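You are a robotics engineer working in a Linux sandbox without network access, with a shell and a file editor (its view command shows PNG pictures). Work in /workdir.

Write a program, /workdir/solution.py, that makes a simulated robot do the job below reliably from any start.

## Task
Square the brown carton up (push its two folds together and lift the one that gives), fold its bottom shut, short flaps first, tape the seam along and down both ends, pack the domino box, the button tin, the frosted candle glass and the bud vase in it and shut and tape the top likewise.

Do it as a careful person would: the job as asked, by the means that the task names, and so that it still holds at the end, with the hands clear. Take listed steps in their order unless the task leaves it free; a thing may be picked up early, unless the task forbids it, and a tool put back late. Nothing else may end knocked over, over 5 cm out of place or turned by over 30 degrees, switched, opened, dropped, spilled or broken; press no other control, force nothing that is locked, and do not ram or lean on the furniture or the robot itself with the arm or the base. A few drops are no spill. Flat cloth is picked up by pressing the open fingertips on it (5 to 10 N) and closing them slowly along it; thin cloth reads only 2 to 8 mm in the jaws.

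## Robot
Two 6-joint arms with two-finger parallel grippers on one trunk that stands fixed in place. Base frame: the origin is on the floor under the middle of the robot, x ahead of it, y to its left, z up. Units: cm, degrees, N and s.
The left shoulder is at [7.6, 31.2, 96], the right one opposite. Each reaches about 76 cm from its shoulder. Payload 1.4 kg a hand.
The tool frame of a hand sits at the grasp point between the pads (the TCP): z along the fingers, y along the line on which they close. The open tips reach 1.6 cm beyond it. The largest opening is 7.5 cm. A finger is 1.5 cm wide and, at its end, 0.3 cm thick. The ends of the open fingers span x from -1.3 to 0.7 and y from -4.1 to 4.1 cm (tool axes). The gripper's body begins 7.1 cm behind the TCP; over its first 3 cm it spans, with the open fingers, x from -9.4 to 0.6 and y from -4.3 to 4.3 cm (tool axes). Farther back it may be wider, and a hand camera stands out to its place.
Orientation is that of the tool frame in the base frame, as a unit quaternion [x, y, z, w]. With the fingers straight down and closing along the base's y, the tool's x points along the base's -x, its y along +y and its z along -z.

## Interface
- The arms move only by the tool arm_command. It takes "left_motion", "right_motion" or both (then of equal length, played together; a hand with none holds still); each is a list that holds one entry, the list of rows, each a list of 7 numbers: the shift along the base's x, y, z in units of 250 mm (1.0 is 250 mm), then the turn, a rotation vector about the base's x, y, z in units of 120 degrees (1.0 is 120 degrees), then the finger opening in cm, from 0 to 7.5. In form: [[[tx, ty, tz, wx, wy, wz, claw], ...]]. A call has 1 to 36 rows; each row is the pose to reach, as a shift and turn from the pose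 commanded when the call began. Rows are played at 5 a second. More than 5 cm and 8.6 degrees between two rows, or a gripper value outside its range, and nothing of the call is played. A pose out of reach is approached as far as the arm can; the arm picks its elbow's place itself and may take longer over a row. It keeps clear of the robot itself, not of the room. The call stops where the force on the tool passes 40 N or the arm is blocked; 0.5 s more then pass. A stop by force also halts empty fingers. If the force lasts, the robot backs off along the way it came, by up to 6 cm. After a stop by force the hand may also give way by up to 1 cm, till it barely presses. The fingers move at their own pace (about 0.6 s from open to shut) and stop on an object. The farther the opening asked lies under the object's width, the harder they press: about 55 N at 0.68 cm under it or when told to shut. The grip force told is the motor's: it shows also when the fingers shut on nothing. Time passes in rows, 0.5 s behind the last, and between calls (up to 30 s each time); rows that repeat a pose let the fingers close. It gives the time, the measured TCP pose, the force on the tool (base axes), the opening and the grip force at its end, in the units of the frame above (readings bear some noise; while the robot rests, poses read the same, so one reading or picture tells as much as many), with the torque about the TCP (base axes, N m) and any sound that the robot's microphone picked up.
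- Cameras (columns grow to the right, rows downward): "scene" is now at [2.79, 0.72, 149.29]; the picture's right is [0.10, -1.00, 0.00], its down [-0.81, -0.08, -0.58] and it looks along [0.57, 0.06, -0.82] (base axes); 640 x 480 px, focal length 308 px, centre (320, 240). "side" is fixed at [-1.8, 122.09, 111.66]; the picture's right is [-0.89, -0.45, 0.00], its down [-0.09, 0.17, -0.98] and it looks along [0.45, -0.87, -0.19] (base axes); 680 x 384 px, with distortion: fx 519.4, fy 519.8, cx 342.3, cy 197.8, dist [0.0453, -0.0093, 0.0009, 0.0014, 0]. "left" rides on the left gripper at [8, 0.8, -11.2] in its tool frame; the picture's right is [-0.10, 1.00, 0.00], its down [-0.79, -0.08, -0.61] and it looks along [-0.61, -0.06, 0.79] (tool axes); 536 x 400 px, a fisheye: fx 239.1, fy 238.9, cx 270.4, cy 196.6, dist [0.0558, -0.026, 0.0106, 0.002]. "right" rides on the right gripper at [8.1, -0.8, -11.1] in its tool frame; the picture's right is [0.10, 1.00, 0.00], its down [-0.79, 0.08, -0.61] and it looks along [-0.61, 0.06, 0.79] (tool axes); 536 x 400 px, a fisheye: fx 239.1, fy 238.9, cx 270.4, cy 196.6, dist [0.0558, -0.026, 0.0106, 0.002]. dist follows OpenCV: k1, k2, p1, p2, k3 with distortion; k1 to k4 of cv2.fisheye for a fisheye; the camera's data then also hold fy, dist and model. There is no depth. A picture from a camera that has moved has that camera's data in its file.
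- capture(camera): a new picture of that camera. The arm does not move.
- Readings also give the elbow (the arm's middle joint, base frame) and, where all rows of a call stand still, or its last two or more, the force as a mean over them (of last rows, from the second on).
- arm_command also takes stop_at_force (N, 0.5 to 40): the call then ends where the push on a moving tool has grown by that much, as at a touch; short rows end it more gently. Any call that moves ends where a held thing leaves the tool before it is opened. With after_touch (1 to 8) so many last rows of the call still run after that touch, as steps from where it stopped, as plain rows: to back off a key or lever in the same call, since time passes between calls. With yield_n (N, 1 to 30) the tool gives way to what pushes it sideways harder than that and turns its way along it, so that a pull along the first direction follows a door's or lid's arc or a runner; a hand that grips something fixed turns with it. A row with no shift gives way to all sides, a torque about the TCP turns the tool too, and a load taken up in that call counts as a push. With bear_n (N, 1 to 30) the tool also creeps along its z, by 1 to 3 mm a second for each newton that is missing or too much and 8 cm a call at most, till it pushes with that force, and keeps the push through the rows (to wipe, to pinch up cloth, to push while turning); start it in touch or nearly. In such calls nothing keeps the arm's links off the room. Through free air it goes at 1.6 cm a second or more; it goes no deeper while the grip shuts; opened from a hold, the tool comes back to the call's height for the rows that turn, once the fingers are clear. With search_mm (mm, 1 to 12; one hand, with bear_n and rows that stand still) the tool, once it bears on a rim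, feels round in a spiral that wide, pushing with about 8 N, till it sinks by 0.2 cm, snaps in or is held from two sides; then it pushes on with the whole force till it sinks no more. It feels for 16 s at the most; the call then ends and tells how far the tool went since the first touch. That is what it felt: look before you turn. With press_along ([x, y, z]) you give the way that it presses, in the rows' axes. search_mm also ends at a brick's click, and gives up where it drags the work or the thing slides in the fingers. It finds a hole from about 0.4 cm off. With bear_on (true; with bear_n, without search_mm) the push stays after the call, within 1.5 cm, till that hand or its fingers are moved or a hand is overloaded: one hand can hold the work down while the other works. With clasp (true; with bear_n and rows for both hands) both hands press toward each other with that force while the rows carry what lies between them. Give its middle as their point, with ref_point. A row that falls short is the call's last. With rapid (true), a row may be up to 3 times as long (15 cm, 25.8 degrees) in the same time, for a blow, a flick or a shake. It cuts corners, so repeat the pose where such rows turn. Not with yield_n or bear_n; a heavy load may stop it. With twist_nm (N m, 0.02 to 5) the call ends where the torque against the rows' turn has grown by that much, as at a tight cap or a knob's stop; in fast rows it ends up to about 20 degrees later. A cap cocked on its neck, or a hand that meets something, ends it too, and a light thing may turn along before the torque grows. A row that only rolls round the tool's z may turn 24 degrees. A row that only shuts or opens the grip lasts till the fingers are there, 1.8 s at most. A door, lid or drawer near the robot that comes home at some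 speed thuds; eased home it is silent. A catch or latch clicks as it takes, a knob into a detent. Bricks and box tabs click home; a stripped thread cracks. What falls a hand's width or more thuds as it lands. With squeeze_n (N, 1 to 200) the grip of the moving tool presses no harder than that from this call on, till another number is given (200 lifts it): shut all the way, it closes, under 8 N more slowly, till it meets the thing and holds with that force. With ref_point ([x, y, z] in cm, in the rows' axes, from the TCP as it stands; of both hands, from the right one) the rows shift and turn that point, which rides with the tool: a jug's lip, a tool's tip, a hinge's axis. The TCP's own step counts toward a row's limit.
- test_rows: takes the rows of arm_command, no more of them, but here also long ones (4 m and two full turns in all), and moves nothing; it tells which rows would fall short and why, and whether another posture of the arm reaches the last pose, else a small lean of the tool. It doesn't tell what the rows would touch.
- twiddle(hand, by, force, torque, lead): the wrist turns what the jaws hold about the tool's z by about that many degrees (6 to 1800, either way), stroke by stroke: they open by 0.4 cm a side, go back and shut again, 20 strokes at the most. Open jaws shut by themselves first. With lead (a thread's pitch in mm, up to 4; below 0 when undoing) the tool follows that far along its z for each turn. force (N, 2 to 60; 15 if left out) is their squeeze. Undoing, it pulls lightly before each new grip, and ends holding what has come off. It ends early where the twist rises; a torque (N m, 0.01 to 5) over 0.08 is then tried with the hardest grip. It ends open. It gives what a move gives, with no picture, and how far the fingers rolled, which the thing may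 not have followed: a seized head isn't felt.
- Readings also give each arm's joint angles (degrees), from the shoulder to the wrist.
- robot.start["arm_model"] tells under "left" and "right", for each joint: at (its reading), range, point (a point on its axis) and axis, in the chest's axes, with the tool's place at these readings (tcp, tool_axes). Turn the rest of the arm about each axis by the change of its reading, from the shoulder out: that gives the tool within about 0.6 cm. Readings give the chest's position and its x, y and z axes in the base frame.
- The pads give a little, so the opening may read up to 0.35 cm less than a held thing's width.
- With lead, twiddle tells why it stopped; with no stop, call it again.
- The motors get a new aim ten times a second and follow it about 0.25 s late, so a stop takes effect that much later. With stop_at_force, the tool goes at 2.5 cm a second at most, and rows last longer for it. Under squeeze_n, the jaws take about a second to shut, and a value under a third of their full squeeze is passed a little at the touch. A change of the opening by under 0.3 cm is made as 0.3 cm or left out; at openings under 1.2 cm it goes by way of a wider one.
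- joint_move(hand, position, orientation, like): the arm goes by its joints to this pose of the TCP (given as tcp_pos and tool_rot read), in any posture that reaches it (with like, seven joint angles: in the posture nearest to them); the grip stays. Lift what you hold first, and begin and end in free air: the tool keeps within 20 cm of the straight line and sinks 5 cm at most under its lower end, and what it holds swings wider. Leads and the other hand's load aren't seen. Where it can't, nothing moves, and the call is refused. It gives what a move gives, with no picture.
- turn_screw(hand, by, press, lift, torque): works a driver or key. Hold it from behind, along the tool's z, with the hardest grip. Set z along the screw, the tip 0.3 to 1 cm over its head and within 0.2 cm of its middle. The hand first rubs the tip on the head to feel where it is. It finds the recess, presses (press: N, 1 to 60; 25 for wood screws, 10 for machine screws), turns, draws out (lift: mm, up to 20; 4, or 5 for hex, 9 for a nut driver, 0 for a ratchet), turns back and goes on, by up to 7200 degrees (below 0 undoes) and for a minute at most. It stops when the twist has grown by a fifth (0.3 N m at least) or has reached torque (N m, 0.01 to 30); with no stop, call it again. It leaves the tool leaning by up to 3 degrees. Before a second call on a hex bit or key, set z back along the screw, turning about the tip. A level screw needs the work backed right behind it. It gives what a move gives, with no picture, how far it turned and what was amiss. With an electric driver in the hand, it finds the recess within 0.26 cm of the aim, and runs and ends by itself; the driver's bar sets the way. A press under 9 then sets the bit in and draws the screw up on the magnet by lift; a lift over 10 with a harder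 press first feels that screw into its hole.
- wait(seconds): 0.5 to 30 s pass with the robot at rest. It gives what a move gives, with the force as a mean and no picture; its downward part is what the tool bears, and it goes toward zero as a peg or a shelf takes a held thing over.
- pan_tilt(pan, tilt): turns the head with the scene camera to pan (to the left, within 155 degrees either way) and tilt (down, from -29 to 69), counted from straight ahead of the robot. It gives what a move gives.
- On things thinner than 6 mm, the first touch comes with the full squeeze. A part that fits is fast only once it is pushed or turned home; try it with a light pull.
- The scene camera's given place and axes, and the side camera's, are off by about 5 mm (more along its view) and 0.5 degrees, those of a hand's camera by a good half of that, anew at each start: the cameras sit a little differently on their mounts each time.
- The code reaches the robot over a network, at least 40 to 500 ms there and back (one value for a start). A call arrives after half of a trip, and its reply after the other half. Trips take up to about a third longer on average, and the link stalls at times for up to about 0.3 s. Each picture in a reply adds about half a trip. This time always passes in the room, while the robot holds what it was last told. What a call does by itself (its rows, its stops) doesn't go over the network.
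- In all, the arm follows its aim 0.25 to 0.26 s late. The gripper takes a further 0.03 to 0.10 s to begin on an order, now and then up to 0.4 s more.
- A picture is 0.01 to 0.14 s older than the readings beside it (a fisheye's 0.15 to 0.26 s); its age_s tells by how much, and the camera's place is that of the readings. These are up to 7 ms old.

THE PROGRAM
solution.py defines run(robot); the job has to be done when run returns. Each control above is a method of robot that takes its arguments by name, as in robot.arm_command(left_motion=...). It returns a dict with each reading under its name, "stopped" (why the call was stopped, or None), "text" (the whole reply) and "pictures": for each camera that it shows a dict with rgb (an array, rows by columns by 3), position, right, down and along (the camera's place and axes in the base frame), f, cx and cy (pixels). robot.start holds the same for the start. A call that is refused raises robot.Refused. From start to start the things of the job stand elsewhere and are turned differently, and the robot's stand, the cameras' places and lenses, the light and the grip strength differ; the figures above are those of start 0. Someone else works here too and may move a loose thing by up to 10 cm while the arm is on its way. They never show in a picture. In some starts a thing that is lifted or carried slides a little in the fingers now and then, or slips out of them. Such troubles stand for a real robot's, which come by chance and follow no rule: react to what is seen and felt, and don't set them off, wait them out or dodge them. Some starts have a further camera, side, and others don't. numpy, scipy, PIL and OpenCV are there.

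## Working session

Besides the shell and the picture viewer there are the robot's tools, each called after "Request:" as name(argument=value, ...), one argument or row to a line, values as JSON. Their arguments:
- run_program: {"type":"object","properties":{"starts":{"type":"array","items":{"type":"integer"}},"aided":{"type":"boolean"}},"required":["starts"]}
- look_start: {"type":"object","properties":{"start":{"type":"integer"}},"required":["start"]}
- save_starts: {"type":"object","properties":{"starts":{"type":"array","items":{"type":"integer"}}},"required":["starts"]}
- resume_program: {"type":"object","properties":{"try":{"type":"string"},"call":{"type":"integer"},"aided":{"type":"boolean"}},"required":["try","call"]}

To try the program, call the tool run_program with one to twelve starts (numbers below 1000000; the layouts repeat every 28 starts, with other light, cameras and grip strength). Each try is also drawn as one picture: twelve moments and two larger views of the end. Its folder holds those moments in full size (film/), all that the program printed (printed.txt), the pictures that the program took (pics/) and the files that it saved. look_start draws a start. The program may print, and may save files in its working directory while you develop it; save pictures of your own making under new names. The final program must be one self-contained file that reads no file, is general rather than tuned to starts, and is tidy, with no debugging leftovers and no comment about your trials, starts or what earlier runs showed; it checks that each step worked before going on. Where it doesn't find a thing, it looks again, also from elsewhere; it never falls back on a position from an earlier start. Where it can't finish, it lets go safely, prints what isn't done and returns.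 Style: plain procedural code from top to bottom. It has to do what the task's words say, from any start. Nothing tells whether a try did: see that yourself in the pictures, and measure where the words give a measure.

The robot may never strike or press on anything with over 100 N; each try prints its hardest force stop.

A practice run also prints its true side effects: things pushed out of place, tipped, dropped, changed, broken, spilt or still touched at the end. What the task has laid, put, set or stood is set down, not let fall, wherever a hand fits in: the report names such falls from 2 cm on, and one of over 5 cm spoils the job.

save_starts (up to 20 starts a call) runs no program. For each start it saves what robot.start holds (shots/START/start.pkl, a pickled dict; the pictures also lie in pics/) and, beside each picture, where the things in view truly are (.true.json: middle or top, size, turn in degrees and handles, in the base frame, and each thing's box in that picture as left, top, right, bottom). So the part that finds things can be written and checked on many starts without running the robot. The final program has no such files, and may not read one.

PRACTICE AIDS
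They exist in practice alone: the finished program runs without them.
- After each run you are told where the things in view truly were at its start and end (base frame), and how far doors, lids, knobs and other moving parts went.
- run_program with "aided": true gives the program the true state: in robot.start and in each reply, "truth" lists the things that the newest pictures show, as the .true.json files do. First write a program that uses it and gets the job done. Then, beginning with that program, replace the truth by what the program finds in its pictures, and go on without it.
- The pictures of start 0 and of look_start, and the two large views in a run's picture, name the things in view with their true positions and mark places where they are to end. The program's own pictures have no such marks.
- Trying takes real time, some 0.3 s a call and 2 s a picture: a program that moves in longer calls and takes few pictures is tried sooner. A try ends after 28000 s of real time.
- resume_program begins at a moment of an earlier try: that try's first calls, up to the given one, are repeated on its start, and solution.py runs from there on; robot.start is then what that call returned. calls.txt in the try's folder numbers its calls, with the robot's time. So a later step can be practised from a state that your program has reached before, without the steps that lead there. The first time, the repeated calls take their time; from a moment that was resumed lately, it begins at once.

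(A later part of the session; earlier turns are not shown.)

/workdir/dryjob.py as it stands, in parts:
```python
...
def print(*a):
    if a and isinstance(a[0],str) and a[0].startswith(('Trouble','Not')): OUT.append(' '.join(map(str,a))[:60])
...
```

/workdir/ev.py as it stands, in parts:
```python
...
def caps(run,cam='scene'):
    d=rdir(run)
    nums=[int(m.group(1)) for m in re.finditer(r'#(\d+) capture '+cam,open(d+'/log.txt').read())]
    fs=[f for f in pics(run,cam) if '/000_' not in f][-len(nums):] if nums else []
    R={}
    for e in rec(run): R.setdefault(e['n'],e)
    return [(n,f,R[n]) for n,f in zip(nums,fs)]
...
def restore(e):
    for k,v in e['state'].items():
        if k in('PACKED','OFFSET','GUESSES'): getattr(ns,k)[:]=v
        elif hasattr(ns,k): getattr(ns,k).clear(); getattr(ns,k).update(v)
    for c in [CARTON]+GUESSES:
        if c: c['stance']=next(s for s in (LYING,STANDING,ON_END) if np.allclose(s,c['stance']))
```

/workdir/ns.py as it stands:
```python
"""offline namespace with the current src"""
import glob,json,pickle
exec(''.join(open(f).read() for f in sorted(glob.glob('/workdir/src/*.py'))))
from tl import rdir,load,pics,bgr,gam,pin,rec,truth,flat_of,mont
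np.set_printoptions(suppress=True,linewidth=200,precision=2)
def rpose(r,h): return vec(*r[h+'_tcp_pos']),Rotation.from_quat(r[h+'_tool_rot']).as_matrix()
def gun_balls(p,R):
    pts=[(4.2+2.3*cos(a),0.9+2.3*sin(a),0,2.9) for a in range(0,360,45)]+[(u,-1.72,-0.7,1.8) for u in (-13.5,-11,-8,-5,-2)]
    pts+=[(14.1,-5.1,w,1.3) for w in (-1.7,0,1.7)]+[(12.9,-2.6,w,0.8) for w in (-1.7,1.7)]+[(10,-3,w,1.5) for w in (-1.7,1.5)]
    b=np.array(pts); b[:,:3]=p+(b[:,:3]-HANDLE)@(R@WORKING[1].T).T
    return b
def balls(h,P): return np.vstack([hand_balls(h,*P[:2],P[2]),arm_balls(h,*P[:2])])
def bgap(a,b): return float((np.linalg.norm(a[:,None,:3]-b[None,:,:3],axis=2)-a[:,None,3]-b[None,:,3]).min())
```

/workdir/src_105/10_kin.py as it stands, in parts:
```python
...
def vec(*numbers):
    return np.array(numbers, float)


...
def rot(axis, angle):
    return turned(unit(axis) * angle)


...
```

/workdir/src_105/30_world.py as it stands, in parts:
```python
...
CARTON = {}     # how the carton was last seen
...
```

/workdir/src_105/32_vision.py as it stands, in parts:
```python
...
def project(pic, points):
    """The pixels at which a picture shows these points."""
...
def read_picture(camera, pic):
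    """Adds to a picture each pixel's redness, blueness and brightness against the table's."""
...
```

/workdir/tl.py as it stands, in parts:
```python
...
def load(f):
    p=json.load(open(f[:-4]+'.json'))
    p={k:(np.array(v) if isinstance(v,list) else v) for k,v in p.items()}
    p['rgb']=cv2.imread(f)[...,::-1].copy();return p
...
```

Request:
run_program(
  starts=[31,5],
  aided=true,
)

```text
start 31: the program ran to its end; ended at 1708 s after 948 calls; force stops 0; side effects: none; picture: runs/107_start31/film.png
truly, at the start (base frame, cm): brown carton middle [34.5, 5.5, 74.2], turned -90.0 degrees; domino box middle [55.8, 20.7, 75.7], turned -171.0 degrees; brown carton inside top [30.0, 5.5, 81.8], turned -90.0 degrees; button tin middle [54.7, 30.5, 75.7], turned 125.0 degrees; frosted candle glass middle [54.8, -4.5, 77.2], turned -79.0 degrees; bud vase middle [51.6, -26.7, 77.6], turned -38.0 degrees; brown carton back wall middle [34.5, -9.5, 75.1], turned to 178.0 degrees (shut 90.0, open 0.0); short shaker middle [27.5, 40.0, 76.7], turned -101.0 degrees; brown carton back bottom flap middle [25.6, -9.5, 75.1], turned to 0.0 degrees (shut 90.0, open 0.0); brown carton back top flap middle [43.4, -9.5, 75.1], turned to 0.0 degrees (shut 90.0, open 0.0); brown carton front bottom flap middle [25.6, 5.5, 74.2], turned to 0.0 degrees (shut 90.0, open 0.0); tall shaker middle [31.5, 26.0, 78.7], turned -81.0 degrees; brown carton left wall middle [34.5, 9.0, 74.8], turned to 2.0 degrees (shut 90.0, open 0.0); brown carton left bottom flap middle [26.0, 9.0, 74.8], turned to 0.0 degrees (shut 90.0, open 0.0); brown carton front top flap middle [43.4, 5.5, 74.2], turned to 0.0 degrees (shut 90.0, open 0.0); brown carton left top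 flap middle [43.0, 9.0, 74.8], turned to 0.0 degrees (shut 90.0, open 0.0)
truly, at the end (base frame, cm): brown carton middle [42.8, -4.6, 79.2], turned 167.0 degrees; domino box middle [44.9, 7.3, 76.4], turned 164.0 degrees; brown carton inside top [44.5, 2.9, 74.8], turned 167.0 degrees; button tin middle [43.3, 0.3, 76.3], turned 168.0 degrees; frosted candle glass middle [36.7, 2.1, 77.9], turned -14.0 degrees; bud vase middle [37.1, 9.7, 78.3], turned -4.0 degrees; short shaker middle [27.5, 40.0, 76.7], turned -101.0 degrees; red tape gun middle [39.8, -40.6, 76.9], turned 7.0 degrees; tall shaker middle [31.5, 26.0, 78.7], turned -81.0 degrees; brown carton right top flap middle [37.2, 4.7, 83.9], turned to 90.0 degrees (shut 90.0, open 0.0); brown carton back top flap middle [45.0, 6.7, 84.3], turned to 90.3 degrees (shut 90.0, open 0.0); brown carton back wall middle [45.8, 10.5, 79.2], turned to 91.9 degrees (shut 90.0, open 0.0)
truly, parts that move: brown carton back wall turns from 90 (shut) to 0 (open) degrees: 178 at the start, 54.5 to 178 on the way, 91.9 at the end; brown carton back bottom flap turns from 90 (shut) to 0 (open) degrees: 0 at the start, -5.4 to 90.4 on the way, 90 at the end; brown carton back top flap turns from 90 (shut) to 0 (open) degrees: 0 at the start, -1.5 to 90.3 on the way, 90.3 at the end; brown carton front bottom flap turns from 90 (shut) to 0 (open) degrees: 0 at the start, -7.5 to 90.5 on the way, 90 at the end; brown carton left wall turns from 90 (shut) to 0 (open) degrees: 2 at the start, 2 to 125.5 on the way, 88.1 at the end; brown carton left bottom flap turns from 90 (shut) to 0 (open) degrees: 0 at the start, -0.9 to 172 on the way, 89.7 at the end; brown carton front top flap turns from 90 (shut) to 0 (open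) degrees: 0 at the start, -7.7 to 90.4 on the way, 90.3 at the end; brown carton left top flap turns from 90 (shut) to 0 (open) degrees: 0 at the start, -5.5 to 170.3 on the way, 90 at the end
make_room t=95: the frosted candle glass is not where it was
pack t=655: the bud vase does not go down to the bottom of the carton
pack t=695: the bud vase does not go down to the bottom of the carton
pack t=736: the bud vase does not go down to the bottom of the carton
seal t=982: the tape gun is not where it was
seal t=1378: the tape gun is not where it was
seal t=1523: stopped in row 6 (right hand): the held thing left the tool; the comma
seal t=1559: the tape gun is not where it was
GAVE UP seal

start 5: the program ran to its end; ended at 698 s after 362 calls; force stops 3, the hardest at 72 N; side effects: none; picture: runs/107_start5/film.png
truly, at the start (base frame, cm): brown carton middle [40.0, 0.5, 74.2], turned -64.0 degrees; domino box middle [59.5, 24.2, 75.7], turned 39.0 degrees; brown carton inside top [35.9, -1.4, 81.8], turned -64.0 degrees; button tin middle [51.2, 42.5, 75.7], turned -45.0 degrees; frosted candle glass middle [64.0, 0.1, 77.2], turned 93.0 degrees; bud vase middle [61.6, -25.0, 77.6], turned 88.0 degrees; tall shaker middle [41.5, 26.0, 78.7], turned -81.0 degrees; brown carton back bottom flap middle [38.5, -16.8, 75.1], turned to 0.0 degrees (shut 90.0, open 0.0); brown carton front bottom flap middle [31.9, -3.3, 74.2], turned to 0.0 degrees (shut 90.0, open 0.0); brown carton left bottom flap middle [30.8, 0.0, 74.8], turned to 0.0 degrees (shut 90.0, open 0.0); brown carton left wall middle [38.4, 3.7, 74.8], turned to 2.0 degrees (shut 90.0, open 0.0); brown carton back wall middle [46.5, -13.0, 75.1], turned to 178.0 degrees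 (shut 90.0, open 0.0); brown carton left top flap middle [46.1, 7.4, 74.8], turned to 0.0 degrees (shut 90.0, open 0.0); brown carton front top flap middle [48.0, 4.4, 74.2], turned to 0.0 degrees (shut 90.0, open 0.0); short shaker middle [37.5, 40.0, 76.7], turned -101.0 degrees; brown carton back top flap middle [54.5, -9.1, 75.1], turned to 0.0 degrees (shut 90.0, open 0.0)
truly, at the end (base frame, cm): brown carton middle [44.1, -8.1, 86.6], turned -19.0 degrees; domino box middle [58.9, 30.5, 75.7], turned -24.0 degrees; brown carton inside top [46.6, -0.9, 91.1], turned -19.0 degrees; button tin middle [51.2, 42.5, 75.7], turned -45.0 degrees; frosted candle glass middle [64.5, -8.1, 77.2], turned 95.0 degrees; bud vase middle [68.0, -25.6, 77.6], turned 33.0 degrees; short shaker middle [37.5, 40.0, 76.7], turned -101.0 degrees; tall shaker middle [41.5, 26.0, 78.7], turned -81.0 degrees; red tape gun middle [52.3, -41.8, 76.9], turned 8.0 degrees; brown carton front bottom flap middle [45.4, -4.5, 91.7], turned to 90.3 degrees (shut 90.0, open 0.0); brown carton left wall middle [36.2, 2.7, 86.6], turned to 88.6 degrees (shut 90.0, open 0.0); brown carton left bottom flap middle [39.8, 1.4, 91.3], turned to 90.1 degrees (shut 90.0, open 0.0)
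truly, parts that move: brown carton back bottom flap turns from 90 (shut) to 0 (open) degrees: 0 at the start, -3.1 to 90.3 on the way, 90.3 at the end; brown carton front bottom flap turns from 90 (shut) to 0 (open) degrees: 0 at the start, -5.2 to 90.3 on the way, 90.3 at the end; brown carton left bottom flap turns from 90 (shut) to 0 (open) degrees: 0 at the start, -1 to 171.1 on the way, 90.1 at the end; brown carton left wall turns from 90 (shut) to 0 (open) degrees: 2 at the start, 2 to 130.7 on the way, 88.6 at the end; brown carton back wall turns from 90 (shut) to 0 (open) degrees: 178 at the start, 49.3 to 178 on the way, 91.4 at the end; brown carton left top flap turns from 90 (shut) to 0 (open) degrees: 0 at the start, -0.6 to 0 on the way, -0.6 at the end; brown carton front top flap turns from 90 (shut) to 0 (open) degrees: 0 at the start, -1.8 to 3.8 on the way, 1.7 at the end; brown carton back top flap turns from 90 (shut) to 0 (open) degrees: 0 at the start, -0.5 to 12.8 on the way, 1.1 at the end
prepare t=139: the frosted candle glass is not where it was
turn_over t=571: a pose was out of reach
turn_over t=585: the robot refused: it found no way there; nothing moved
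turn_over t=599: stopped in row 5 (right hand): the force on the tool passed its limit 
turn_over t=613: the robot refused: it found no way there; nothing moved
turn_over t=627: stopped in row 5 (right hand): the force on the tool passed its limit 
turn_over t=642: a pose was out of reach
turn_over t=656: the robot refused: it found no way there; nothing moved
turn_over t=670: stopped in row 5 (right hand): the force on the tool passed its limit 
GAVE UP turn_over
```

```bash
cd /workdir; grep -E '^(MARK 1[3-9]|MARK 2|tape |held|roller|IN|Trouble|hand sees tape)' runs/107_start31/log.txt | sed -n '3,200p' | cut -c1-110 | awk '{printf "%s | ", $0} /^tape|^Trouble/{print ""}'
```

```text
MARK 2 move_gun gun aside 21 t=34 | IN make_room:1518 <genexpr>:1518 | Trouble: the frosted candle glass is not where it was | 
MARK 13 seal  222 t=384 | hand sees tape gun 7.6 [ 0.4 -1.4] 0.0 | MARK 13 seal  237 t=405 | hand sees tape gun 5.7 [ 0.1 -2.1] -2.2 | held 7.8 [48.9 -5.1 74.7 -2.  90.  90.  90.  90. ] [-0.1  0.2  0.6] | roller [0.1 1.1] -0.3 | MARK 13 seal  300 t=524 | tape 6988888888888888888888887778887888888877887777767 | 
MARK 14 turn_over  302 t=524 | MARK 14 turn_over  315 t=549 | MARK 14 turn_over  326 t=575 | MARK 15 pack domino box 327 t=575 | MARK 15 pack domino box 342 t=605 | MARK 16 pack button tin 343 t=605 | MARK 16 pack button tin 358 t=635 | MARK 17 pack bud vase 359 t=635 | IN  | Trouble: the bud vase does not go down to the bottom of the carton | 
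MARK 17 pack bud vase 379 t=676 | IN  | Trouble: the bud vase does not go down to the bottom of the carton | 
MARK 17 pack bud vase 399 t=716 | IN  | Trouble: the bud vase does not go down to the bottom of the carton | 
MARK 17 pack bud vase 419 t=756 | MARK 17 pack bud vase 434 t=786 | MARK 18 pack frosted candle glass 435 t=786 | MARK 18 pack frosted candle glass 450 t=816 | MARK 19 shut_short_flaps  451 t=816 | MARK 19 shut_short_flaps  467 t=840 | MARK 19 shut_short_flaps  484 t=865 | MARK 19 shut_short_flaps  491 t=884 | MARK 19 shut_short_flaps  502 t=908 | MARK 20 shut_long_flaps  503 t=908 | MARK 20 shut_long_flaps  511 t=927 | MARK 20 shut_long_flaps  527 t=950 | MARK 20 shut_long_flaps  545 t=975 | MARK 21 seal  546 t=975 | hand sees tape gun 5.6 [ 0.3 -2.2] -1.5 | IN  | Trouble: the tape gun is not where it was | 
MARK 21 seal  552 t=991 | hand sees tape gun 5.6 [ 0.3 -2.2] -1.5 | held 8.5 [44.5  3.  76.9 -2.  90.8 93.  90.  90. ] [0.2 0.  0. ] | roller [-0.7  0.2] 5.1 | MARK 21 seal  616 t=1112 | tape 5558988888888888988898888878888888888888888999998 | 
hand sees tape gun 5.6 [ 0.3 -2.3] -0.8 | held 7.9 [44.4  3.1 76.7 -2.  90.8 90.8 90.  90. ] [ 0.   0.1 -0.6] | roller [-0.8  0. ] 5.0 | MARK 21 seal  682 t=1232 | tape 5557988888888888888887878888888788888888888988888 | 
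hand sees tape gun 5.5 [ 0.3 -2.1] -2.2 | held 8.1 [44.5  3.  76.9 -2.  90.  91.5 90.  90. ] [ 0.1  0.  -0.4] | roller [0.4 0.5] 4.4 | MARK 21 seal  746 t=1350 | tape 5557988888888888898888887778888877778888889999878 | 
hand sees tape gun 7.2 [ 0.3 -1.1] -1.5 | MARK 21 seal  762 t=1371 | tape 5557977788788888888788888777788878888888888999988 | 
hand sees tape gun 5.7 [ 0.2 -2.3] -1.5 | IN  | Trouble: the tape gun is not where it was | 
MARK 21 seal  769 t=1387 | tape 5557988888888888888888878888888877888887888999989 | 
hand sees tape gun 5.6 [ 0.1 -2.3] -0.8 | held 8.0 [44.4  3.  76.9 -2.  90.8 93.  90.  90. ] [ 0.1  0.1 -0.6] | roller [-0.6  0.1] 4.9 | MARK 21 seal  835 t=1508 | tape 5557998888888888888788787788888887888888898999989 | 
hand sees tape gun 5.5 [ 0.2 -2.3] 0.0 | IN seal:1625 | Trouble: stopped in row 6 (right hand): the held thing left the tool; the commanded pose is now the measured o | 
MARK 21 seal  846 t=1531 | tape 5557988888888778888877878778878888788888888999999 | 
hand sees tape gun 6.9 [ 0.3 -1.5] -1.5 | MARK 21 seal  862 t=1552 | tape 5557987888888888887788888878788777888888888999888 | 
hand sees tape gun 5.8 [ 0.1 -2.3] -1.5 | IN  | Trouble: the tape gun is not where it was | 
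MARK 21 seal  869 t=1569 | tape 5557987888888888888888888878888887888788878999989 | 
hand sees tape gun 5.6 [ 0.2 -2.3] 0.0 | held 8.1 [44.5  2.9 77.1 -2.  90.8 92.2 90.  90. ] [ 0.1  0.  -0.2] | roller [0.  0.2] 4.3 | MARK 22 move_gun gun home 934 t=1689 | hand sees tape gun 7.4 [ 0.3 -1.5] -0.8 | MARK 22 move_gun gun home 947 t=1708 | 
```

View /workdir/runs/107_start31/film.png

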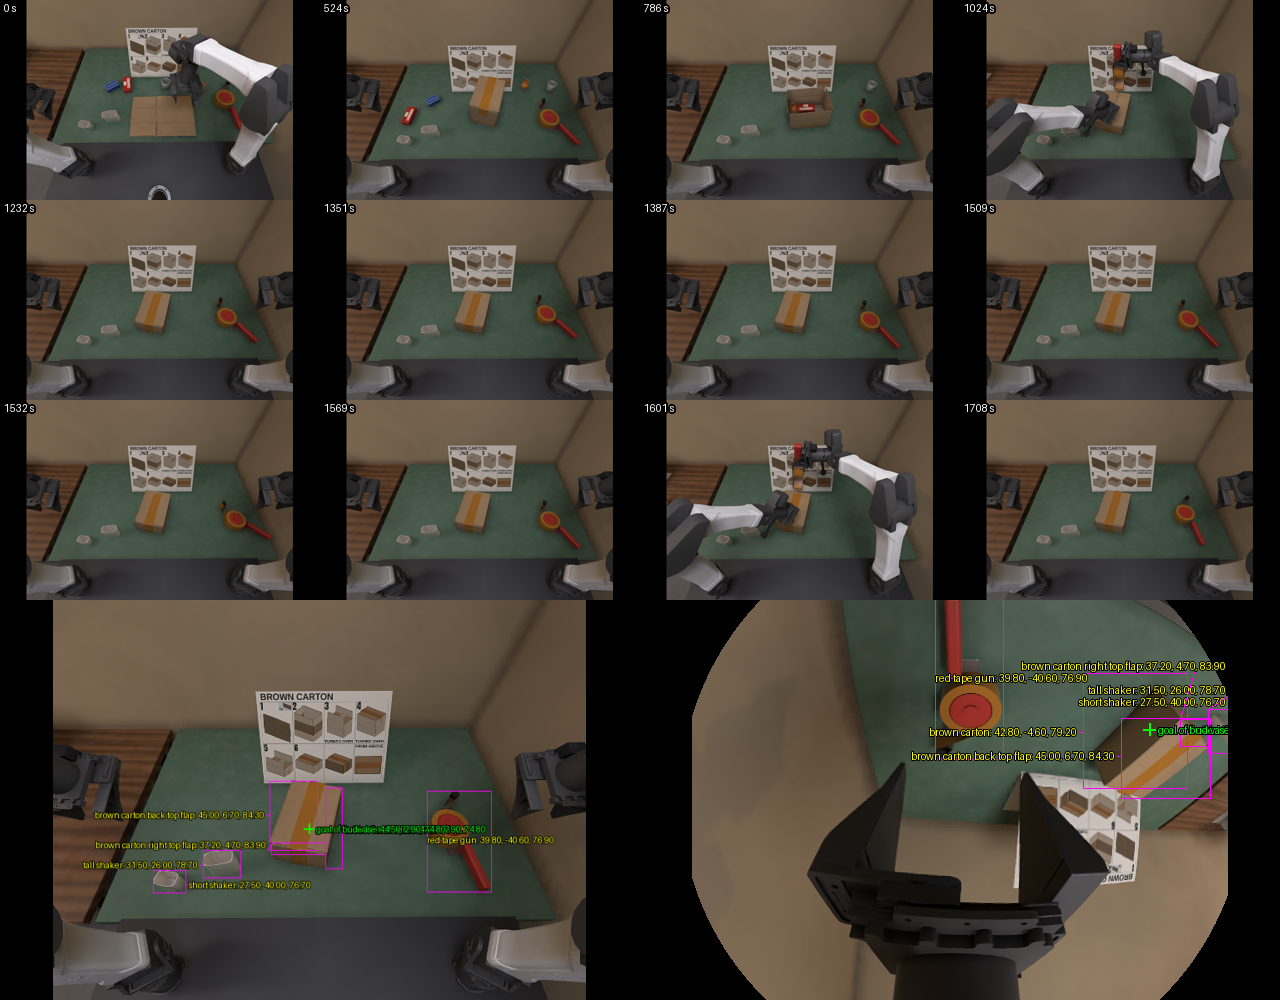

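```bash
cd /workdir && cat > t.py <<'E'
from ev import *
out=[]
C=caps('107_start31')
for n in (302,618,870):
    _,f,e=[c for c in C if c[0]>=n][0]; restore(e); raw=load(f); p=read_picture('scene',raw)
    mid=vec(*CARTON['mid']); A=rot(Z,CARTON['turn'])
    c=project(p,mid+3*Z); h=62; k=500/2/h
    M=np.column_stack([np.eye(2),h-c])*k
    a=cv2.warpAffine(gam(bgr(raw['rgb']),0.7),M,(500,500),flags=cv2.INTER_CUBIC)
    for s in ((0,-10.5,5.6),(0,10.5,5.6),(0,11.4,2),(0,11.4,4.5)):
        q=(project(p,mid+A@vec(*s))-c+h)*k; cv2.circle(a,tuple(q.astype(int).tolist()),2,(255,0,0),-1)
    out.append(a); print(mid, CARTON['flaps'], (vec(*e['truth']['brown carton']['centre'])+e['truth']['brown carton back wall']['centre'])/2)
cv2.imwrite('v/a.png',np.hstack(out))
E
./py t.py; ./py roll.py 107_start31 552 616 | cut -c1-150
```

```text
[49.03 -5.25 86.6 ] [np.float64(90.75), np.float64(90.0), np.float64(90.0), np.float64(90.0)] [48.9  -5.05 86.6 ]
[44.23  3.   79.1 ] [np.float64(91.5), np.float64(90.0), np.float64(90.0), np.float64(90.0)] [44.15  3.   79.2 ]
[44.42  2.94 79.1 ] [np.float64(92.25), np.float64(90.75), np.float64(90.0), np.float64(90.0)] [44.25  2.95 79.2 ]
565 [-10.5 8.5 80. 0. 0. ] -> [ 0.5 -11.3 9.2]  TRUE [ -0.5 -11.5   8.6] w [ 0. -0.] tilt 80 [' [0. 0. 0.]'] 
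566 [-10.5 8. 80. 0. 0. ] -> [ 0.4 -11.4 8.9]  TRUE [ -0.5 -11.5   8.3] w [2. 0.] tilt 79 [' [0. 0. 0.]'] 
568 [-15. 7. 82. 0. 0.] -> [ 0.2 -15.8 8.1]  TRUE [  0.3 -16.3   7.6] w [ 0. -0.] tilt 80 [' [-0.1 -0.2  1. ]'] 
569 [-14.5 0. 84. 0. 0. ] -> [ 0.2 -15.4 1.4]  TRUE [  0.3 -16.    1. ] w [-0. -0.] tilt 82 [' [-0.1 -0.2  1. ]'] 
570 [-14.5 -1.2 84. 0. 0. ] -> [ 0.2 -15.5 0.2]  TRUE [  0.2 -16.   -0.1] w [-2. -0.] tilt 82 [' [-0.1 -0.2  1. ]'] 
571 [-12.6 -1.2 84. 7. 0. ] -> [ -0.6 -10.9 -1.9]  TRUE [ -0.5 -12.6  -2.4] w [3. 0.] tilt 86 ['rip [-0.1 -0.2  1. ]'] 
572 [-12.6 -0.2 84. 7. 0. ] -> [ -0.7 -10.9 -1.5]  TRUE [ -0.9 -12.6  -2.1] w [-1.  1.] tilt 86 [' [-0.1 -0.2  1. ]'] 
573 [-12.6 0.8 84. 7. 0. ] -> [ -0.4 -10.9 -0.7]  TRUE [ -0.5 -12.6  -1.3] w [2. 1.] tilt 86 [' [-0.1 -0.2  1. ]'] 
574 [-12.6 1.8 84. 7. 0. ] -> [ -0.2 -10.9 0.3]  TRUE [ -0.2 -12.5  -0.2] w [2. 1.] tilt 86 ['rip [-0.1 -0.2  1. ]'] 
575 [-12.6 2.8 84. 7. 0. ] -> [ -0.1 -10.9 1.3]  TRUE [ -0.1 -12.5   0.8] w [2. 1.] tilt 86 ['snap, rip [-0.1 -0.2  1. ]'] 
576 [-12.6 3.8 84. 7. 0. ] -> [ -0.1 -10.9 2.3]  TRUE [ -0.1 -12.6   1.7] w [2. 1.] tilt 86 ['rip [-0.1 -0.2  1. ]'] 
577 [-12.6 3.8 83. 1.5 0. ] -> [ 0.3 -11.7 3.2]  TRUE [  0.5 -12.5   2.6] w [-0. -0.] tilt 85 [' [-0.1 -0.2  1. ]'] 
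578 [-12.6 4.6 83. 1.5 0. ] -> [ 0.4 -12.2 3.6]  TRUE [  0.6 -12.5   3. ] w [2. 0.] tilt 85 [' [0.  0.4 1. ]'] 
579 [-12.6 5.4 83. 1.5 0. ] -> [ 0.4 -12.2 4.5]  TRUE [  0.5 -12.5   3.9] w [-0. -0.] tilt 85 [' [0.  0.4 1. ]'] 
580 [-12.6 6.2 83. 1.5 0. ] -> [ 0.3 -12.2 5.4]  TRUE [  0.5 -12.5   4.7] w [-0. -0.] tilt 85 [' [0.  0.4 1. ]'] 
581 [-12.6 7. 83. 1.5 0. ] -> [ 0.1 -12. 6.2]  TRUE [  0.5 -12.2   5.6] w [3. 0.] tilt 86 [' [0.  0.4 1. ]'] 
582 [-9.6 6.9 80. 0. 0.5] -> [ 0.3 -11. 7.2]  TRUE [  0.1 -11.2   6.5] w [-2. -0.] tilt 80 [' [0.  0.4 1. ]'] 
583 [-9.6 6.9 80. 0. 0.5] -> [ 0.2 -10.8 7.3]  TRUE [ -0.  -11.2   6.7] w [-1. -0.] tilt 78 [' [0.  0.4 1. ]'] 
584 [-9.6 6.9 80. 0. 0.5] -> [ 0.3 -9.7 7.5]  TRUE [ 0.4 -9.9  6.8] w [ 2. -1.] tilt 79 [' [0.  0.4 1. ]'] 
585 [-9.4 6.7 77. 0. 4. ] -> [-0.2 -8.6 7. ]  TRUE [-0.1 -9.   6.5] w [ 0. -0.] tilt 77 ['snap, rip [0.  0.4 1. ]'] 
586 [-9.2 6.7 75. 0. 8. ] -> [-0.1 -8.5 6.7]  TRUE [-0.1 -8.9  6.5] w [-0. -0.] tilt 76 [' [0.  0.4 1. ]'] 
587 [-6. 6.7 73. 0. 9. ] -> [-0.2 -6.5 6.8]  TRUE [-0.2 -7.2  6.5] w [ 1. -0.] tilt 72 ['rip [0.  0.4 1. ]'] 
588 [-3. 6.7 72. 0. 9. ] -> [-0. -3.1 6.9]  TRUE [ 0.  -3.7  6.5] w [ 1. -0.] tilt 71 ['rip [0.  0.4 1. ]'] 
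592 [ 3. 6.7 55. 0. 9. ] -> [-0.1 3.3 6.7]  TRUE [0.  2.5 6.4] w [2. 1.] tilt 54 ['rip, rip [0.4 0.3 1.1]'] 
593 [ 7. 6.7 46. 0. 9. ] -> [-0.4 7.4 6.5]  TRUE [0.1 6.3 6.4] w [2. 1.] tilt 44 ['rip [0.5 0.2 1.1]'] 
594 [10.2 6.7 41. 0. 8. ] -> [-0.3 10.4 6.4]  TRUE [0.3 9.4 6.4] w [2. 2.] tilt 39 ['rip [0.5 0.2 1.1]'] 
595 [11. 6.7 40. 0. 3. ] -> [ 0.2 11.2 7. ]  TRUE [ 0.6 10.7  6.4] w [1. 2.] tilt 39 [' [0.5 0.2 1.1]'] 
596 [14.2 6.9 38. 0. 0. ] -> [ 1. 14.8 7.5]  TRUE [ 1.6 14.1  7. ] w [0. 1.] tilt 36 [' [0.5 0.2 1.1]'] 
597 [14.2 3.8 38. 0. 0. ] -> [ 0.1 14.3 4.1]  TRUE [ 0.8 13.8  3.7] w [-0.  2.] tilt 35 [' [0.5 0.2 1.1]'] 
598 [13.4 3.4 38. 0. 0. ] -> [ 0.3 13.4 3.8]  TRUE [ 0.9 12.9  3.4] w [0. 1.] tilt 35 [' [0.5 0.2 1.1]'] 
599 [12.6 3.3 38. -3. 0. ] -> [ 0.2 12.7 3.6]  TRUE [ 1.  12.6  3.1] w [-1.  1.] tilt 35 ['rip [0.5 0.2 1.1]'] 
600 [12.6 3.3 38. -7. 0. ] -> [ 0.1 12.5 3.6]  TRUE [ 1.1 12.6  3. ] w [ 0. -0.] tilt 36 [' [0.5 0.2 1.1]'] 
601 [12.6 1.5 41. -7. 0. ] -> [ 0.2 12.4 1.6]  TRUE [ 0.8 12.6  0.9] w [0. 1.] tilt 39 ['rip [0.5 0.2 1.1]'] 
602 [12.6 0.2 41. -7. 0. ] -> [-0.1 12.5 -0. ]  TRUE [ 0.6 12.6 -0.7] w [0. 1.] tilt 39 ['snap, rip [0.5 0.2 1.1]'] 
603 [12.6 0.3 46. -6. 0. ] -> [-0. 12.4 0.1]  TRUE [ 0.4 12.6 -0.7] w [1. 1.] tilt 44 [' [0.5 0.2 1.1]'] 
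604 [12.6 0.3 51. -6. 0. ] -> [ 0.2 12.4 0.1]  TRUE [ 0.6 12.7 -0.7] w [0. 1.] tilt 49 ['snap [0.5 0.2 1.1]'] 
```

View /workdir/v/a.png

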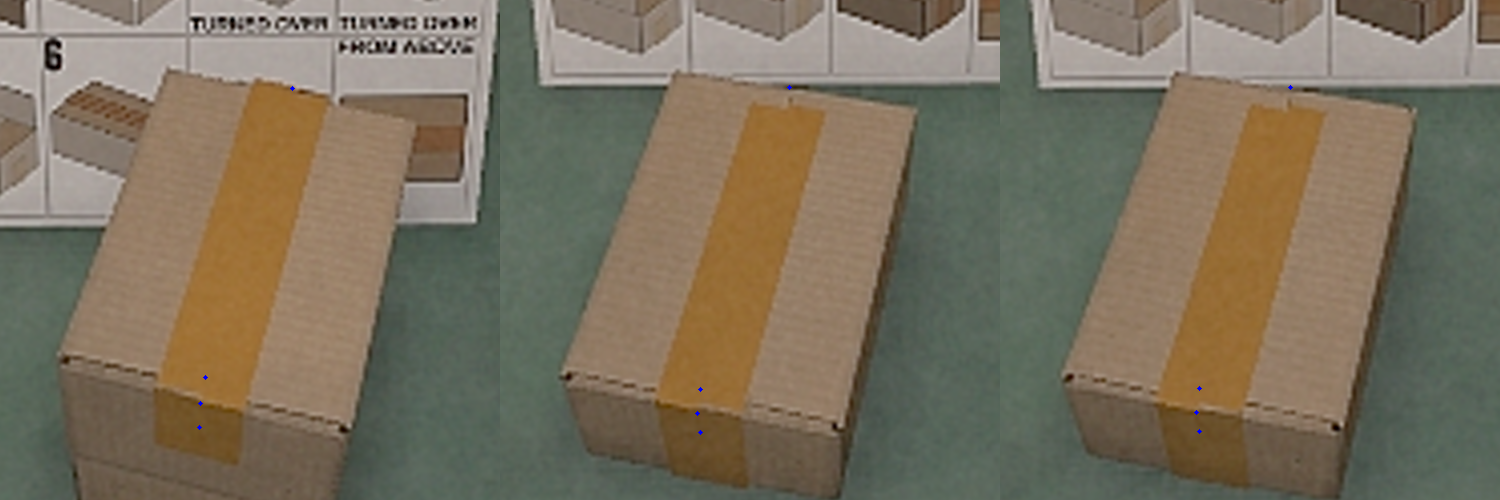

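```bash
cd /workdir && ./py roll.py 107_start31 618 934 | grep -E "rip|snap|-9.4 6.7|3.8 84" | sed -E 's/ w \[[^]]*\] tilt//; s/\[[-0-9. ]*\]'"'"'\]//' | cut -c1-110; echo; ./py roll.py 107_start31 237 300 | grep -E "rip|snap|-9.4 6.7| 83\. " | sed -E 's/ w \[[^]]*\] tilt//; s/\[[-0-9. ]*\]'"'"'\]//' | cut -c1-110 | head -14;  ./py roll.py 107_start5 237 330 | grep -E "rip|snap|-9.4 6.7" | sed -E 's/ w \[[^]]*\] tilt//; s/\[[-0-9. ]*\]'"'"'\]//' | cut -c1-110; grep '^tape' runs/107_start5/log.txt
```

```text
636 [-12.6 -1.2 84. 7. 0. ] -> [ -0.5 -11.3 -1.6]  TRUE [ -1.7 -12.5  -2. ] 86 ['rip  
638 [-12.6 0.8 84. 7. 0. ] -> [ -0.3 -11.3 -0.5]  TRUE [ -1.4 -12.5  -1. ] 86 ['rip  
640 [-12.6 2.8 84. 7. 0. ] -> [ -0.1 -11.2 1.5]  TRUE [ -1.1 -12.5   1.1] 86 ['snap, rip  
641 [-12.6 3.8 84. 7. 0. ] -> [ -0.1 -11.3 2.5]  TRUE [ -1.1 -12.6   1.9] 86 ['  
651 [-9.4 6.7 77. 0. 4. ] -> [-0.3 -8.8 6.9]  TRUE [-0.8 -9.1  6.5] 76 ['snap, rip  
653 [-6. 6.7 73. 0. 9. ] -> [-0.2 -6.7 6.8]  TRUE [-0.8 -7.3  6.5] 71 ['rip  
654 [-3. 6.7 72. 0. 9. ] -> [ 0.1 -3.2 6.8]  TRUE [-0.4 -3.8  6.5] 70 ['rip  
658 [ 3. 6.7 55. 0. 9. ] -> [-0.2 3.3 6.6]  TRUE [-0.6  2.4  6.5] 53 ['rip, rip  
659 [ 7. 6.7 46. 0. 9. ] -> [-0.3 7.4 6.5]  TRUE [-0.4  6.4  6.4] 43 ['rip  
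660 [10.2 6.7 41. 0. 8. ] -> [-0.2 10.3 6.4]  TRUE [-0.4  9.3  6.4] 38 ['rip  
665 [12.6 3.3 38. -3. 0. ] -> [ 0.3 12.8 3.7]  TRUE [ 0.4 12.6  3.1] 35 ['rip  
667 [12.6 1.5 41. -7. 0. ] -> [ 0.1 12.5 1.5]  TRUE [ 0.3 12.6  0.7] 39 ['rip  
668 [12.6 0.2 41. -7. 0. ] -> [-0. 12.5 -0.1]  TRUE [ 0.1 12.7 -0.9] 39 ['snap, rip  
670 [12.6 0.3 51. -6. 0. ] -> [ 0.1 12.4 0.3]  TRUE [-0.1 12.7 -0.6] 49 ['snap  
702 [-12.6 -1.2 84. 7. 0. ] -> [ -0.5 -10.8 -1.7]  TRUE [  0.5 -12.6  -2.7] 84 ['rip  
705 [-12.6 1.8 84. 7. 0. ] -> [ -0.3 -10.6 0.4]  TRUE [  0.8 -12.4  -0.8] 85 ['rip  
707 [-12.6 3.8 84. 7. 0. ] -> [ -0. -10.6 2.2]  TRUE [  0.5 -12.5   1.1] 85 ['snap, rip  
716 [-9.4 6.7 77. 0. 4. ] -> [-0.1 -8.8 7.5]  TRUE [ 1.2 -9.2  6.5] 75 ['snap, rip  
719 [-3. 6.7 72. 0. 9. ] -> [ 0.1 -3.3 7.4]  TRUE [ 1.3 -4.2  6.6] 68 ['rip  
723 [ 3. 6.7 55. 0. 9. ] -> [-0.4 4.1 6.6]  TRUE [0.9 3.  6.5] 52 ['rip, rip  
724 [ 7. 6.7 46. 0. 9. ] -> [-0.5 7.6 6.4]  TRUE [0.9 6.5 6.5] 43 ['rip  
725 [10.2 6.7 41. 0. 8. ] -> [-0.4 10.3 6.4]  TRUE [1.2 9.1 6.4] 38 ['rip  
734 [12.6 0.3 46. -6. 0. ] -> [ 0. 12.5 0.2]  TRUE [ 1.7 12.7 -0.8] 44 ['snap, rip  
789 [-12.6 -1.2 84. 7. 0. ] -> [ -0.4 -11.2 -1.6]  TRUE [ -0.6 -12.6  -2.1] 85 ['rip  
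791 [-12.6 0.8 84. 7. 0. ] -> [ -0.5 -11.2 -0.6]  TRUE [ -0.9 -12.6  -1.1] 86 ['rip  
793 [-12.6 2.8 84. 7. 0. ] -> [ -0.1 -11.2 1.3]  TRUE [ -0.5 -12.5   0.8] 86 ['snap, rip  
794 [-12.6 3.8 84. 7. 0. ] -> [ -0.1 -11.2 2.3]  TRUE [ -0.4 -12.6   1.7] 86 ['rip  
804 [-9.4 6.7 77. 0. 4. ] -> [-0.3 -8.9 6.9]  TRUE [-0.4 -9.   6.5] 77 ['snap, rip  
806 [-6. 6.7 73. 0. 9. ] -> [-0.2 -6.7 6.8]  TRUE [-0.2 -7.2  6.5] 71 ['rip  
807 [-3. 6.7 72. 0. 9. ] -> [-0. -3. 6.8]  TRUE [ 0.1 -3.7  6.5] 70 ['rip  
811 [ 3. 6.7 55. 0. 9. ] -> [-0.1 3.4 6.6]  TRUE [0.2 2.6 6.5] 53 ['rip, rip  
812 [ 7. 6.7 46. 0. 9. ] -> [-0.1 7.5 6.5]  TRUE [0.2 6.5 6.5] 44 ['rip  
813 [10.2 6.7 41. 0. 8. ] -> [-0.3 10.3 6.4]  TRUE [0.4 9.2 6.5] 38 ['rip  
818 [12.6 3.3 38. -3. 0. ] -> [ 0.3 12.7 3.7]  TRUE [ 1.4 12.7  3. ] 36 ['rip  
820 [12.6 1.5 41. -7. 0. ] -> [ 0. 12.4 1.5]  TRUE [ 0.8 12.5  0.9] 38 ['rip  
821 [12.6 0.2 41. -7. 0. ] -> [-0.2 12.5 -0. ]  TRUE [ 0.7 12.6 -0.8] 39 ['snap, rip  
823 [12.6 0.3 51. -6. 0. ] -> [ 0.1 12.4 0. ]  TRUE [ 0.7 12.6 -0.9] 49 ['snap  
889 [-12.6 -1.2 84. 7. 0. ] -> [ -0.5 -11.1 -1.7]  TRUE [ -1.3 -12.8  -2.2] 85 ['rip  
891 [-12.6 0.8 84. 7. 0. ] -> [ -0.5 -11.1 -0.5]  TRUE [ -1.6 -12.7  -1. ] 86 ['rip  
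893 [-12.6 2.8 84. 7. 0. ] -> [ -0.2 -11.1 1.4]  TRUE [ -1.2 -12.4   0.8] 86 ['snap, rip  
894 [-12.6 3.8 84. 7. 0. ] -> [ -0.1 -11.1 2.4]  TRUE [ -1.1 -12.4   1.8] 86 ['rip  
903 [-9.4 6.7 77. 0. 4. ] -> [-0.2 -9. 7. ]  TRUE [-1.  -9.2  6.5] 77 ['rip  
905 [-6. 6.7 73. 0. 9. ] -> [-0.2 -6.7 6.9]  TRUE [-0.8 -7.2  6.5] 71 ['rip  
906 [-3. 6.7 72. 0. 9. ] -> [ 0.1 -3.3 6.9]  TRUE [-0.6 -4.   6.5] 70 ['rip  
910 [ 3. 6.7 55. 0. 9. ] -> [-0.2 3.5 6.6]  TRUE [-0.5  2.8  6.5] 53 ['rip, rip  
911 [ 7. 6.7 46. 0. 9. ] -> [-0.3 7.4 6.4]  TRUE [-0.5  6.4  6.4] 43 ['rip  
912 [10.2 6.7 41. 0. 8. ] -> [-0.2 10.3 6.5]  TRUE [-0.4  9.3  6.4] 38 ['rip  
917 [12.6 3.3 38. -3. 0. ] -> [ 0.2 12.8 3.6]  TRUE [ 0.4 12.6  3.1] 35 ['rip  
919 [12.6 1.5 41. -7. 0. ] -> [ 0.2 12.5 1.5]  TRUE [ 0.4 12.5  0.8] 39 ['rip  
920 [12.6 0.2 41. -7. 0. ] -> [-0.2 12.5 -0.1]  TRUE [ 0.1 12.8 -1. ] 39 ['snap, rip  
922 [12.6 0.3 51. -6. 0. ] -> [ 0.1 12.4 0.2]  TRUE [-0.  12.9 -0.8] 50 ['snap  

258 [-12.6 0.8 84. 7. 0. ] -> [ -0.4 -11.2 1.8]  TRUE [  0.5 -12.7   1. ] 83 ['rip  
260 [-12.6 2.8 84. 7. 0. ] -> [ -0.2 -11.2 2.8]  TRUE [  0.8 -12.6   2. ] 84 ['rip  
261 [-12.6 2.8 83. 1.5 0. ] -> [ 0.1 -12.2 2.8]  TRUE [  1.2 -12.6   1.7] 84 ['  
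262 [-12.6 3.6 83. 1.5 0. ] -> [ 0.2 -12.2 4.4]  TRUE [  1.1 -12.6   3.6] 83 ['  
263 [-12.6 4.4 83. 1.5 0. ] -> [ 0.1 -12.2 5.1]  TRUE [  1.1 -12.6   4.2] 83 ['  
264 [-12.6 5.2 83. 1.5 0. ] -> [ 0.1 -12.2 5.9]  TRUE [  1.1 -12.5   5. ] 83 ['  
269 [-9.4 6.7 77. 0. 4. ] -> [-0.1 -9.1 7.5]  TRUE [ 1.1 -9.2  6.5] 76 ['rip  
270 [-9.2 6.7 75. 0. 8. ] -> [-0.4 -8.4 7.3]  TRUE [ 0.7 -8.9  6.6] 74 ['rip  
271 [-6. 6.7 73. 0. 9. ] -> [-0.2 -6.3 7.3]  TRUE [ 0.7 -6.7  6.5] 71 ['rip  
272 [-3. 6.7 72. 0. 9. ] -> [-0.1 -3.2 7.3]  TRUE [ 0.7 -3.8  6.5] 70 ['rip  
276 [ 3. 6.7 55. 0. 9. ] -> [-0.3 3.8 6.6]  TRUE [0.3 3.1 6.5] 54 ['rip, rip  
277 [ 7. 6.7 46. 0. 9. ] -> [-0.3 7.4 6.5]  TRUE [0.1 6.5 6.5] 44 ['rip  
278 [10.2 6.7 41. 0. 8. ] -> [-0.2 10.4 6.5]  TRUE [0.2 9.4 6.5] 39 ['rip  
283 [12.6 3.3 38. -3. 0. ] -> [ 0.7 12.8 4. ]  TRUE [ 1.2 12.9  3.3] 35 ['rip  
256 [-12.6 1.8 84. 7. 0. ] -> [ -0.3 -11.8 1.2]  TRUE [ -0.1 -12.4   0.9] 82 ['rip  
257 [-12.6 2.8 84. 7. 0. ] -> [ -0.3 -11.8 2. ]  TRUE [ -0.  -12.6   1.8] 81 ['rip  
265 [-9.4 6.7 77. 0. 4. ] -> [-0.2 -9.2 6.5]  TRUE [ 0.2 -9.   6.6] 75 ['  
266 [-9.2 6.7 75. 0. 8. ] -> [-0.3 -9. 6.2]  TRUE [ 0.2 -9.3  6.6] 72 ['rip  
267 [-6. 6.7 73. 0. 9. ] -> [-0.1 -7. 6.1]  TRUE [ 0.5 -7.2  6.5] 69 ['rip  
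268 [-3. 6.7 72. 0. 9. ] -> [ 0. -3.2 6. ]  TRUE [ 0.6 -3.5  6.5] 69 ['rip  
272 [ 3. 6.7 55. 0. 9. ] -> [-0.2 3.1 6. ]  TRUE [0.9 3.2 6.5] 53 ['rip, rip  
273 [ 7. 6.7 46. 0. 9. ] -> [0. 6.8 6.4]  TRUE [1.1 6.9 6.6] 45 ['rip  
274 [10.2 6.7 41. 0. 8. ] -> [-0.1 10.2 6.6]  TRUE [ 0.9 10.4  6.5] 40 ['rip  
280 [12.6 3.3 38. -7. 0. ] -> [-0.1 11.7 3.6]  TRUE [ 1.  12.7  3.2] 37 ['rip  
284 [12.6 0.3 51. -6. 0. ] -> [ 0.2 11.7 0.2]  TRUE [ 1.1 12.7 -0.2] 49 ['snap  
tape 9988888888888888888888888888888888888888888999988
```

```bash
cd /workdir && sed -n '/MARK 14/,$p' runs/107_start5/log.txt | head -46 | cut -c1-250 | grep -v '^ *wall' | sed -E 's/ r\[[^]]*\]//g'
```

```text
MARK 14 turn_over  298 t=562
#299 capture scene
    see 6019/0.98 (1) [46.2 -1.  86.6] turn 70.8 shear -2.0 flaps [91.0, 90.0, 91.0, 90.0] ERR [-0.7 -0.1 -0. ] -0.7 max 0.8
#300 t=567 | L [ 37.8  12.4 101.4] e[ 0.2 -0.   0. ] F[-0.  0. -0.] g5.98 | R [ 30.8  -6.5 101. ] e[-0.4 -0.3 -0.3] F[ 3.  2. -1.] g6.04  
#301 t=569 | L [36.4 11.8 91. ] e[-0.2  0.1 -0.3] F[ 1. -1.  0.] g5.98 | R [30.8 -5.3 91.7] e[-0.  -0.3  0.4] F[ 9.  5. -4.] g6.04  ["right hand out of reach, approached as far as the arm can: row 5 (row 5: the arm would
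#302 joint_move 
#303 joint_move 
IN turn_over:1638 tip_over:1089 go:1086
Trouble: a pose was out of reach
#304 t=574 | L [ 35.8  14.  104.3] e[0.2 0.  0.3] F[-1.  0. -1.] g7.47 | R [ 28.9  -6.2 104.4] e[0.2 0.1 0.4] F[-1. -0. -0.] g7.50  
#305 t=578 | L [ 30.   41.9 106. ] e[-0.  -0.1 -0. ] F[0. 0. 0.] g7.47 | R [ 30.3 -42.4 106. ] e[ 0.3 -0.4  0. ] F[-0.  1.  0.] g7.50  
MARK 14 turn_over  305 t=578
#306 capture scene
    see 5249/0.86 6009/0.98 (2) [46.2 -1.  86.6] turn 70.8 shear -2.0 flaps [91.0, 90.0, 91.0, 90.0] ERR [-0.7 -0.1 -0. ] -0.7 max 0.8
#307 t=582 | L [ 37.7  12.4 101.4] e[0.1 0.  0. ] F[-0. -0. -0.] g5.98 | R [ 31.1  -6.2 101.2] e[-0.1 -0.1 -0.1] F[ 0.  1. -0.] g6.03  
#308 t=584 | L [35.8 12.  90.1] e[-0.9  0.3 -1.2] F[ 3. -3.  1.] g5.98 | R [30.5 -5.4 90.9] e[-0.3 -0.5 -0.4] F[10.  5. -3.] g6.03  ["right hand out of reach, approached as far as the arm can: row 5 (row 5: the arm would me
#309 joint_move 
IN turn_over:1638 tip_over:1089 go:1086 move:1756 move:268 halt:240
Trouble: the robot refused: it found no way there; nothing moved
#310 t=589 | L [ 35.2  14.1 104.3] e[ 0.2 -0.   0.3] F[-0.  0. -0.] g7.47 | R [ 29.2  -6.  105.1] e[0.4 0.2 1.1] F[-3. -0. -1.] g7.50  
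#311 t=592 | L [ 29.8  41.9 106. ] e[-0.2 -0.1  0. ] F[ 1. -0. -0.] g7.47 | R [ 30.3 -42.1 106.7] e[ 0.3 -0.1  0.7] F[-0. -0. -4.] g7.50  
MARK 14 turn_over  311 t=592
#312 capture scene
    see 5269/0.86 6022/0.99 (2) [46.2 -1.  86.6] turn 70.8 shear -2.0 flaps [92.0, 90.0, 91.0, 90.0] ERR [-0.7 -0.1 -0. ] -0.7 max 0.9
#313 t=597 | L [ 37.6  12.4 101.3] e[ 0.1 -0.1 -0.1] F[-1.  1.  1.] g6.01 | R [ 31.1  -6.3 101.7] e[ 0.1 -0.1  0.4] F[ 1.  2. -2.] g5.95  
#314 t=599 | L [35.5 12.  90.3] e[-1.1  0.3 -1. ] F[ 5. -7.  0.] g6.01 | R [30.6 -5.  91.2] e[-0.2 -0.1 -0.1] F[ 4.  2. -1.] g5.95 stopped in row 5 (right hand): the force on the tool passed its limit at 71 N (the reading 
IN turn_over:1638 tip_over:1089 go:1086
Trouble: stopped in row 5 (right hand): the force on the tool passed its limit at 71 N (the readings are from after the stop) (hand on the robot's body); the commanded pose is now the measured one
#315 t=603 | L [ 34.6  14.2 104.5] e[0.1 0.  0.5] F[ 1. -3. -1.] g7.50 | R [ 28.2  -6.3 103.6] e[-0.2 -0.2 -0.4] F[3. 1. 0.] g7.46  
#316 t=606 | L [ 29.8  42.  106.3] e[-0.2 -0.   0.3] F[ 1.  0. -2.] g7.50 | R [ 29.9 -42.8 105.2] e[-0.1 -0.8 -0.8] F[0. 3. 5.] g7.46  
MARK 14 turn_over  316 t=606
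#317 capture scene
    see 5278/0.86 6038/0.98 (2) [46.2 -1.  86.6] turn 70.8 shear -2.0 flaps [92.0, 89.0, 91.0, 90.0] ERR [-0.7 -0.1 -0. ] -0.7 max 0.8
#318 t=611 | L [ 37.6  12.5 101.6] e[-0.   0.1  0.2] F[ 1. -2. -1.] g6.01 | R [ 30.4  -6.8 100.3] e[-0.8 -0.6 -1.1] F[ 4.  2. -1.] g5.95  
#319 t=612 | L [35.6 12.  90.4] e[-1.   0.3 -0.9] F[ 5. -7. -0.] g6.01 | R [30.2 -5.7 90.6] e[-0.6 -0.7 -0.7] F[18.  9. -7.] g5.95  ["right hand out of reach, approached as far as the arm can: row 5 (row 5: the arm would me
#320 joint_move 
IN turn_over:1638 tip_over:1089 go:1086 move:1756 move:268 halt:240
Trouble: the robot refused: it found no way there; nothing moved
#321 t=617 | L [ 35.1  14.1 104.2] e[ 0.3 -0.   0.2] F[-1.  1. -0.] g7.50 | R [ 28.8  -6.3 104.9] e[0.4 0.1 0.9] F[-2. -0. -1.] g7.46  
#322 t=620 | L [ 29.9  41.9 106. ] e[-0.1 -0.1 -0. ] F[ 0. -0. -0.] g7.50 | R [ 30.5 -42.5 106.5] e[ 0.5 -0.5  0.5] F[-1.  1. -2.] g7.46  
MARK 14 turn_over  322 t=620
#323 capture scene
```

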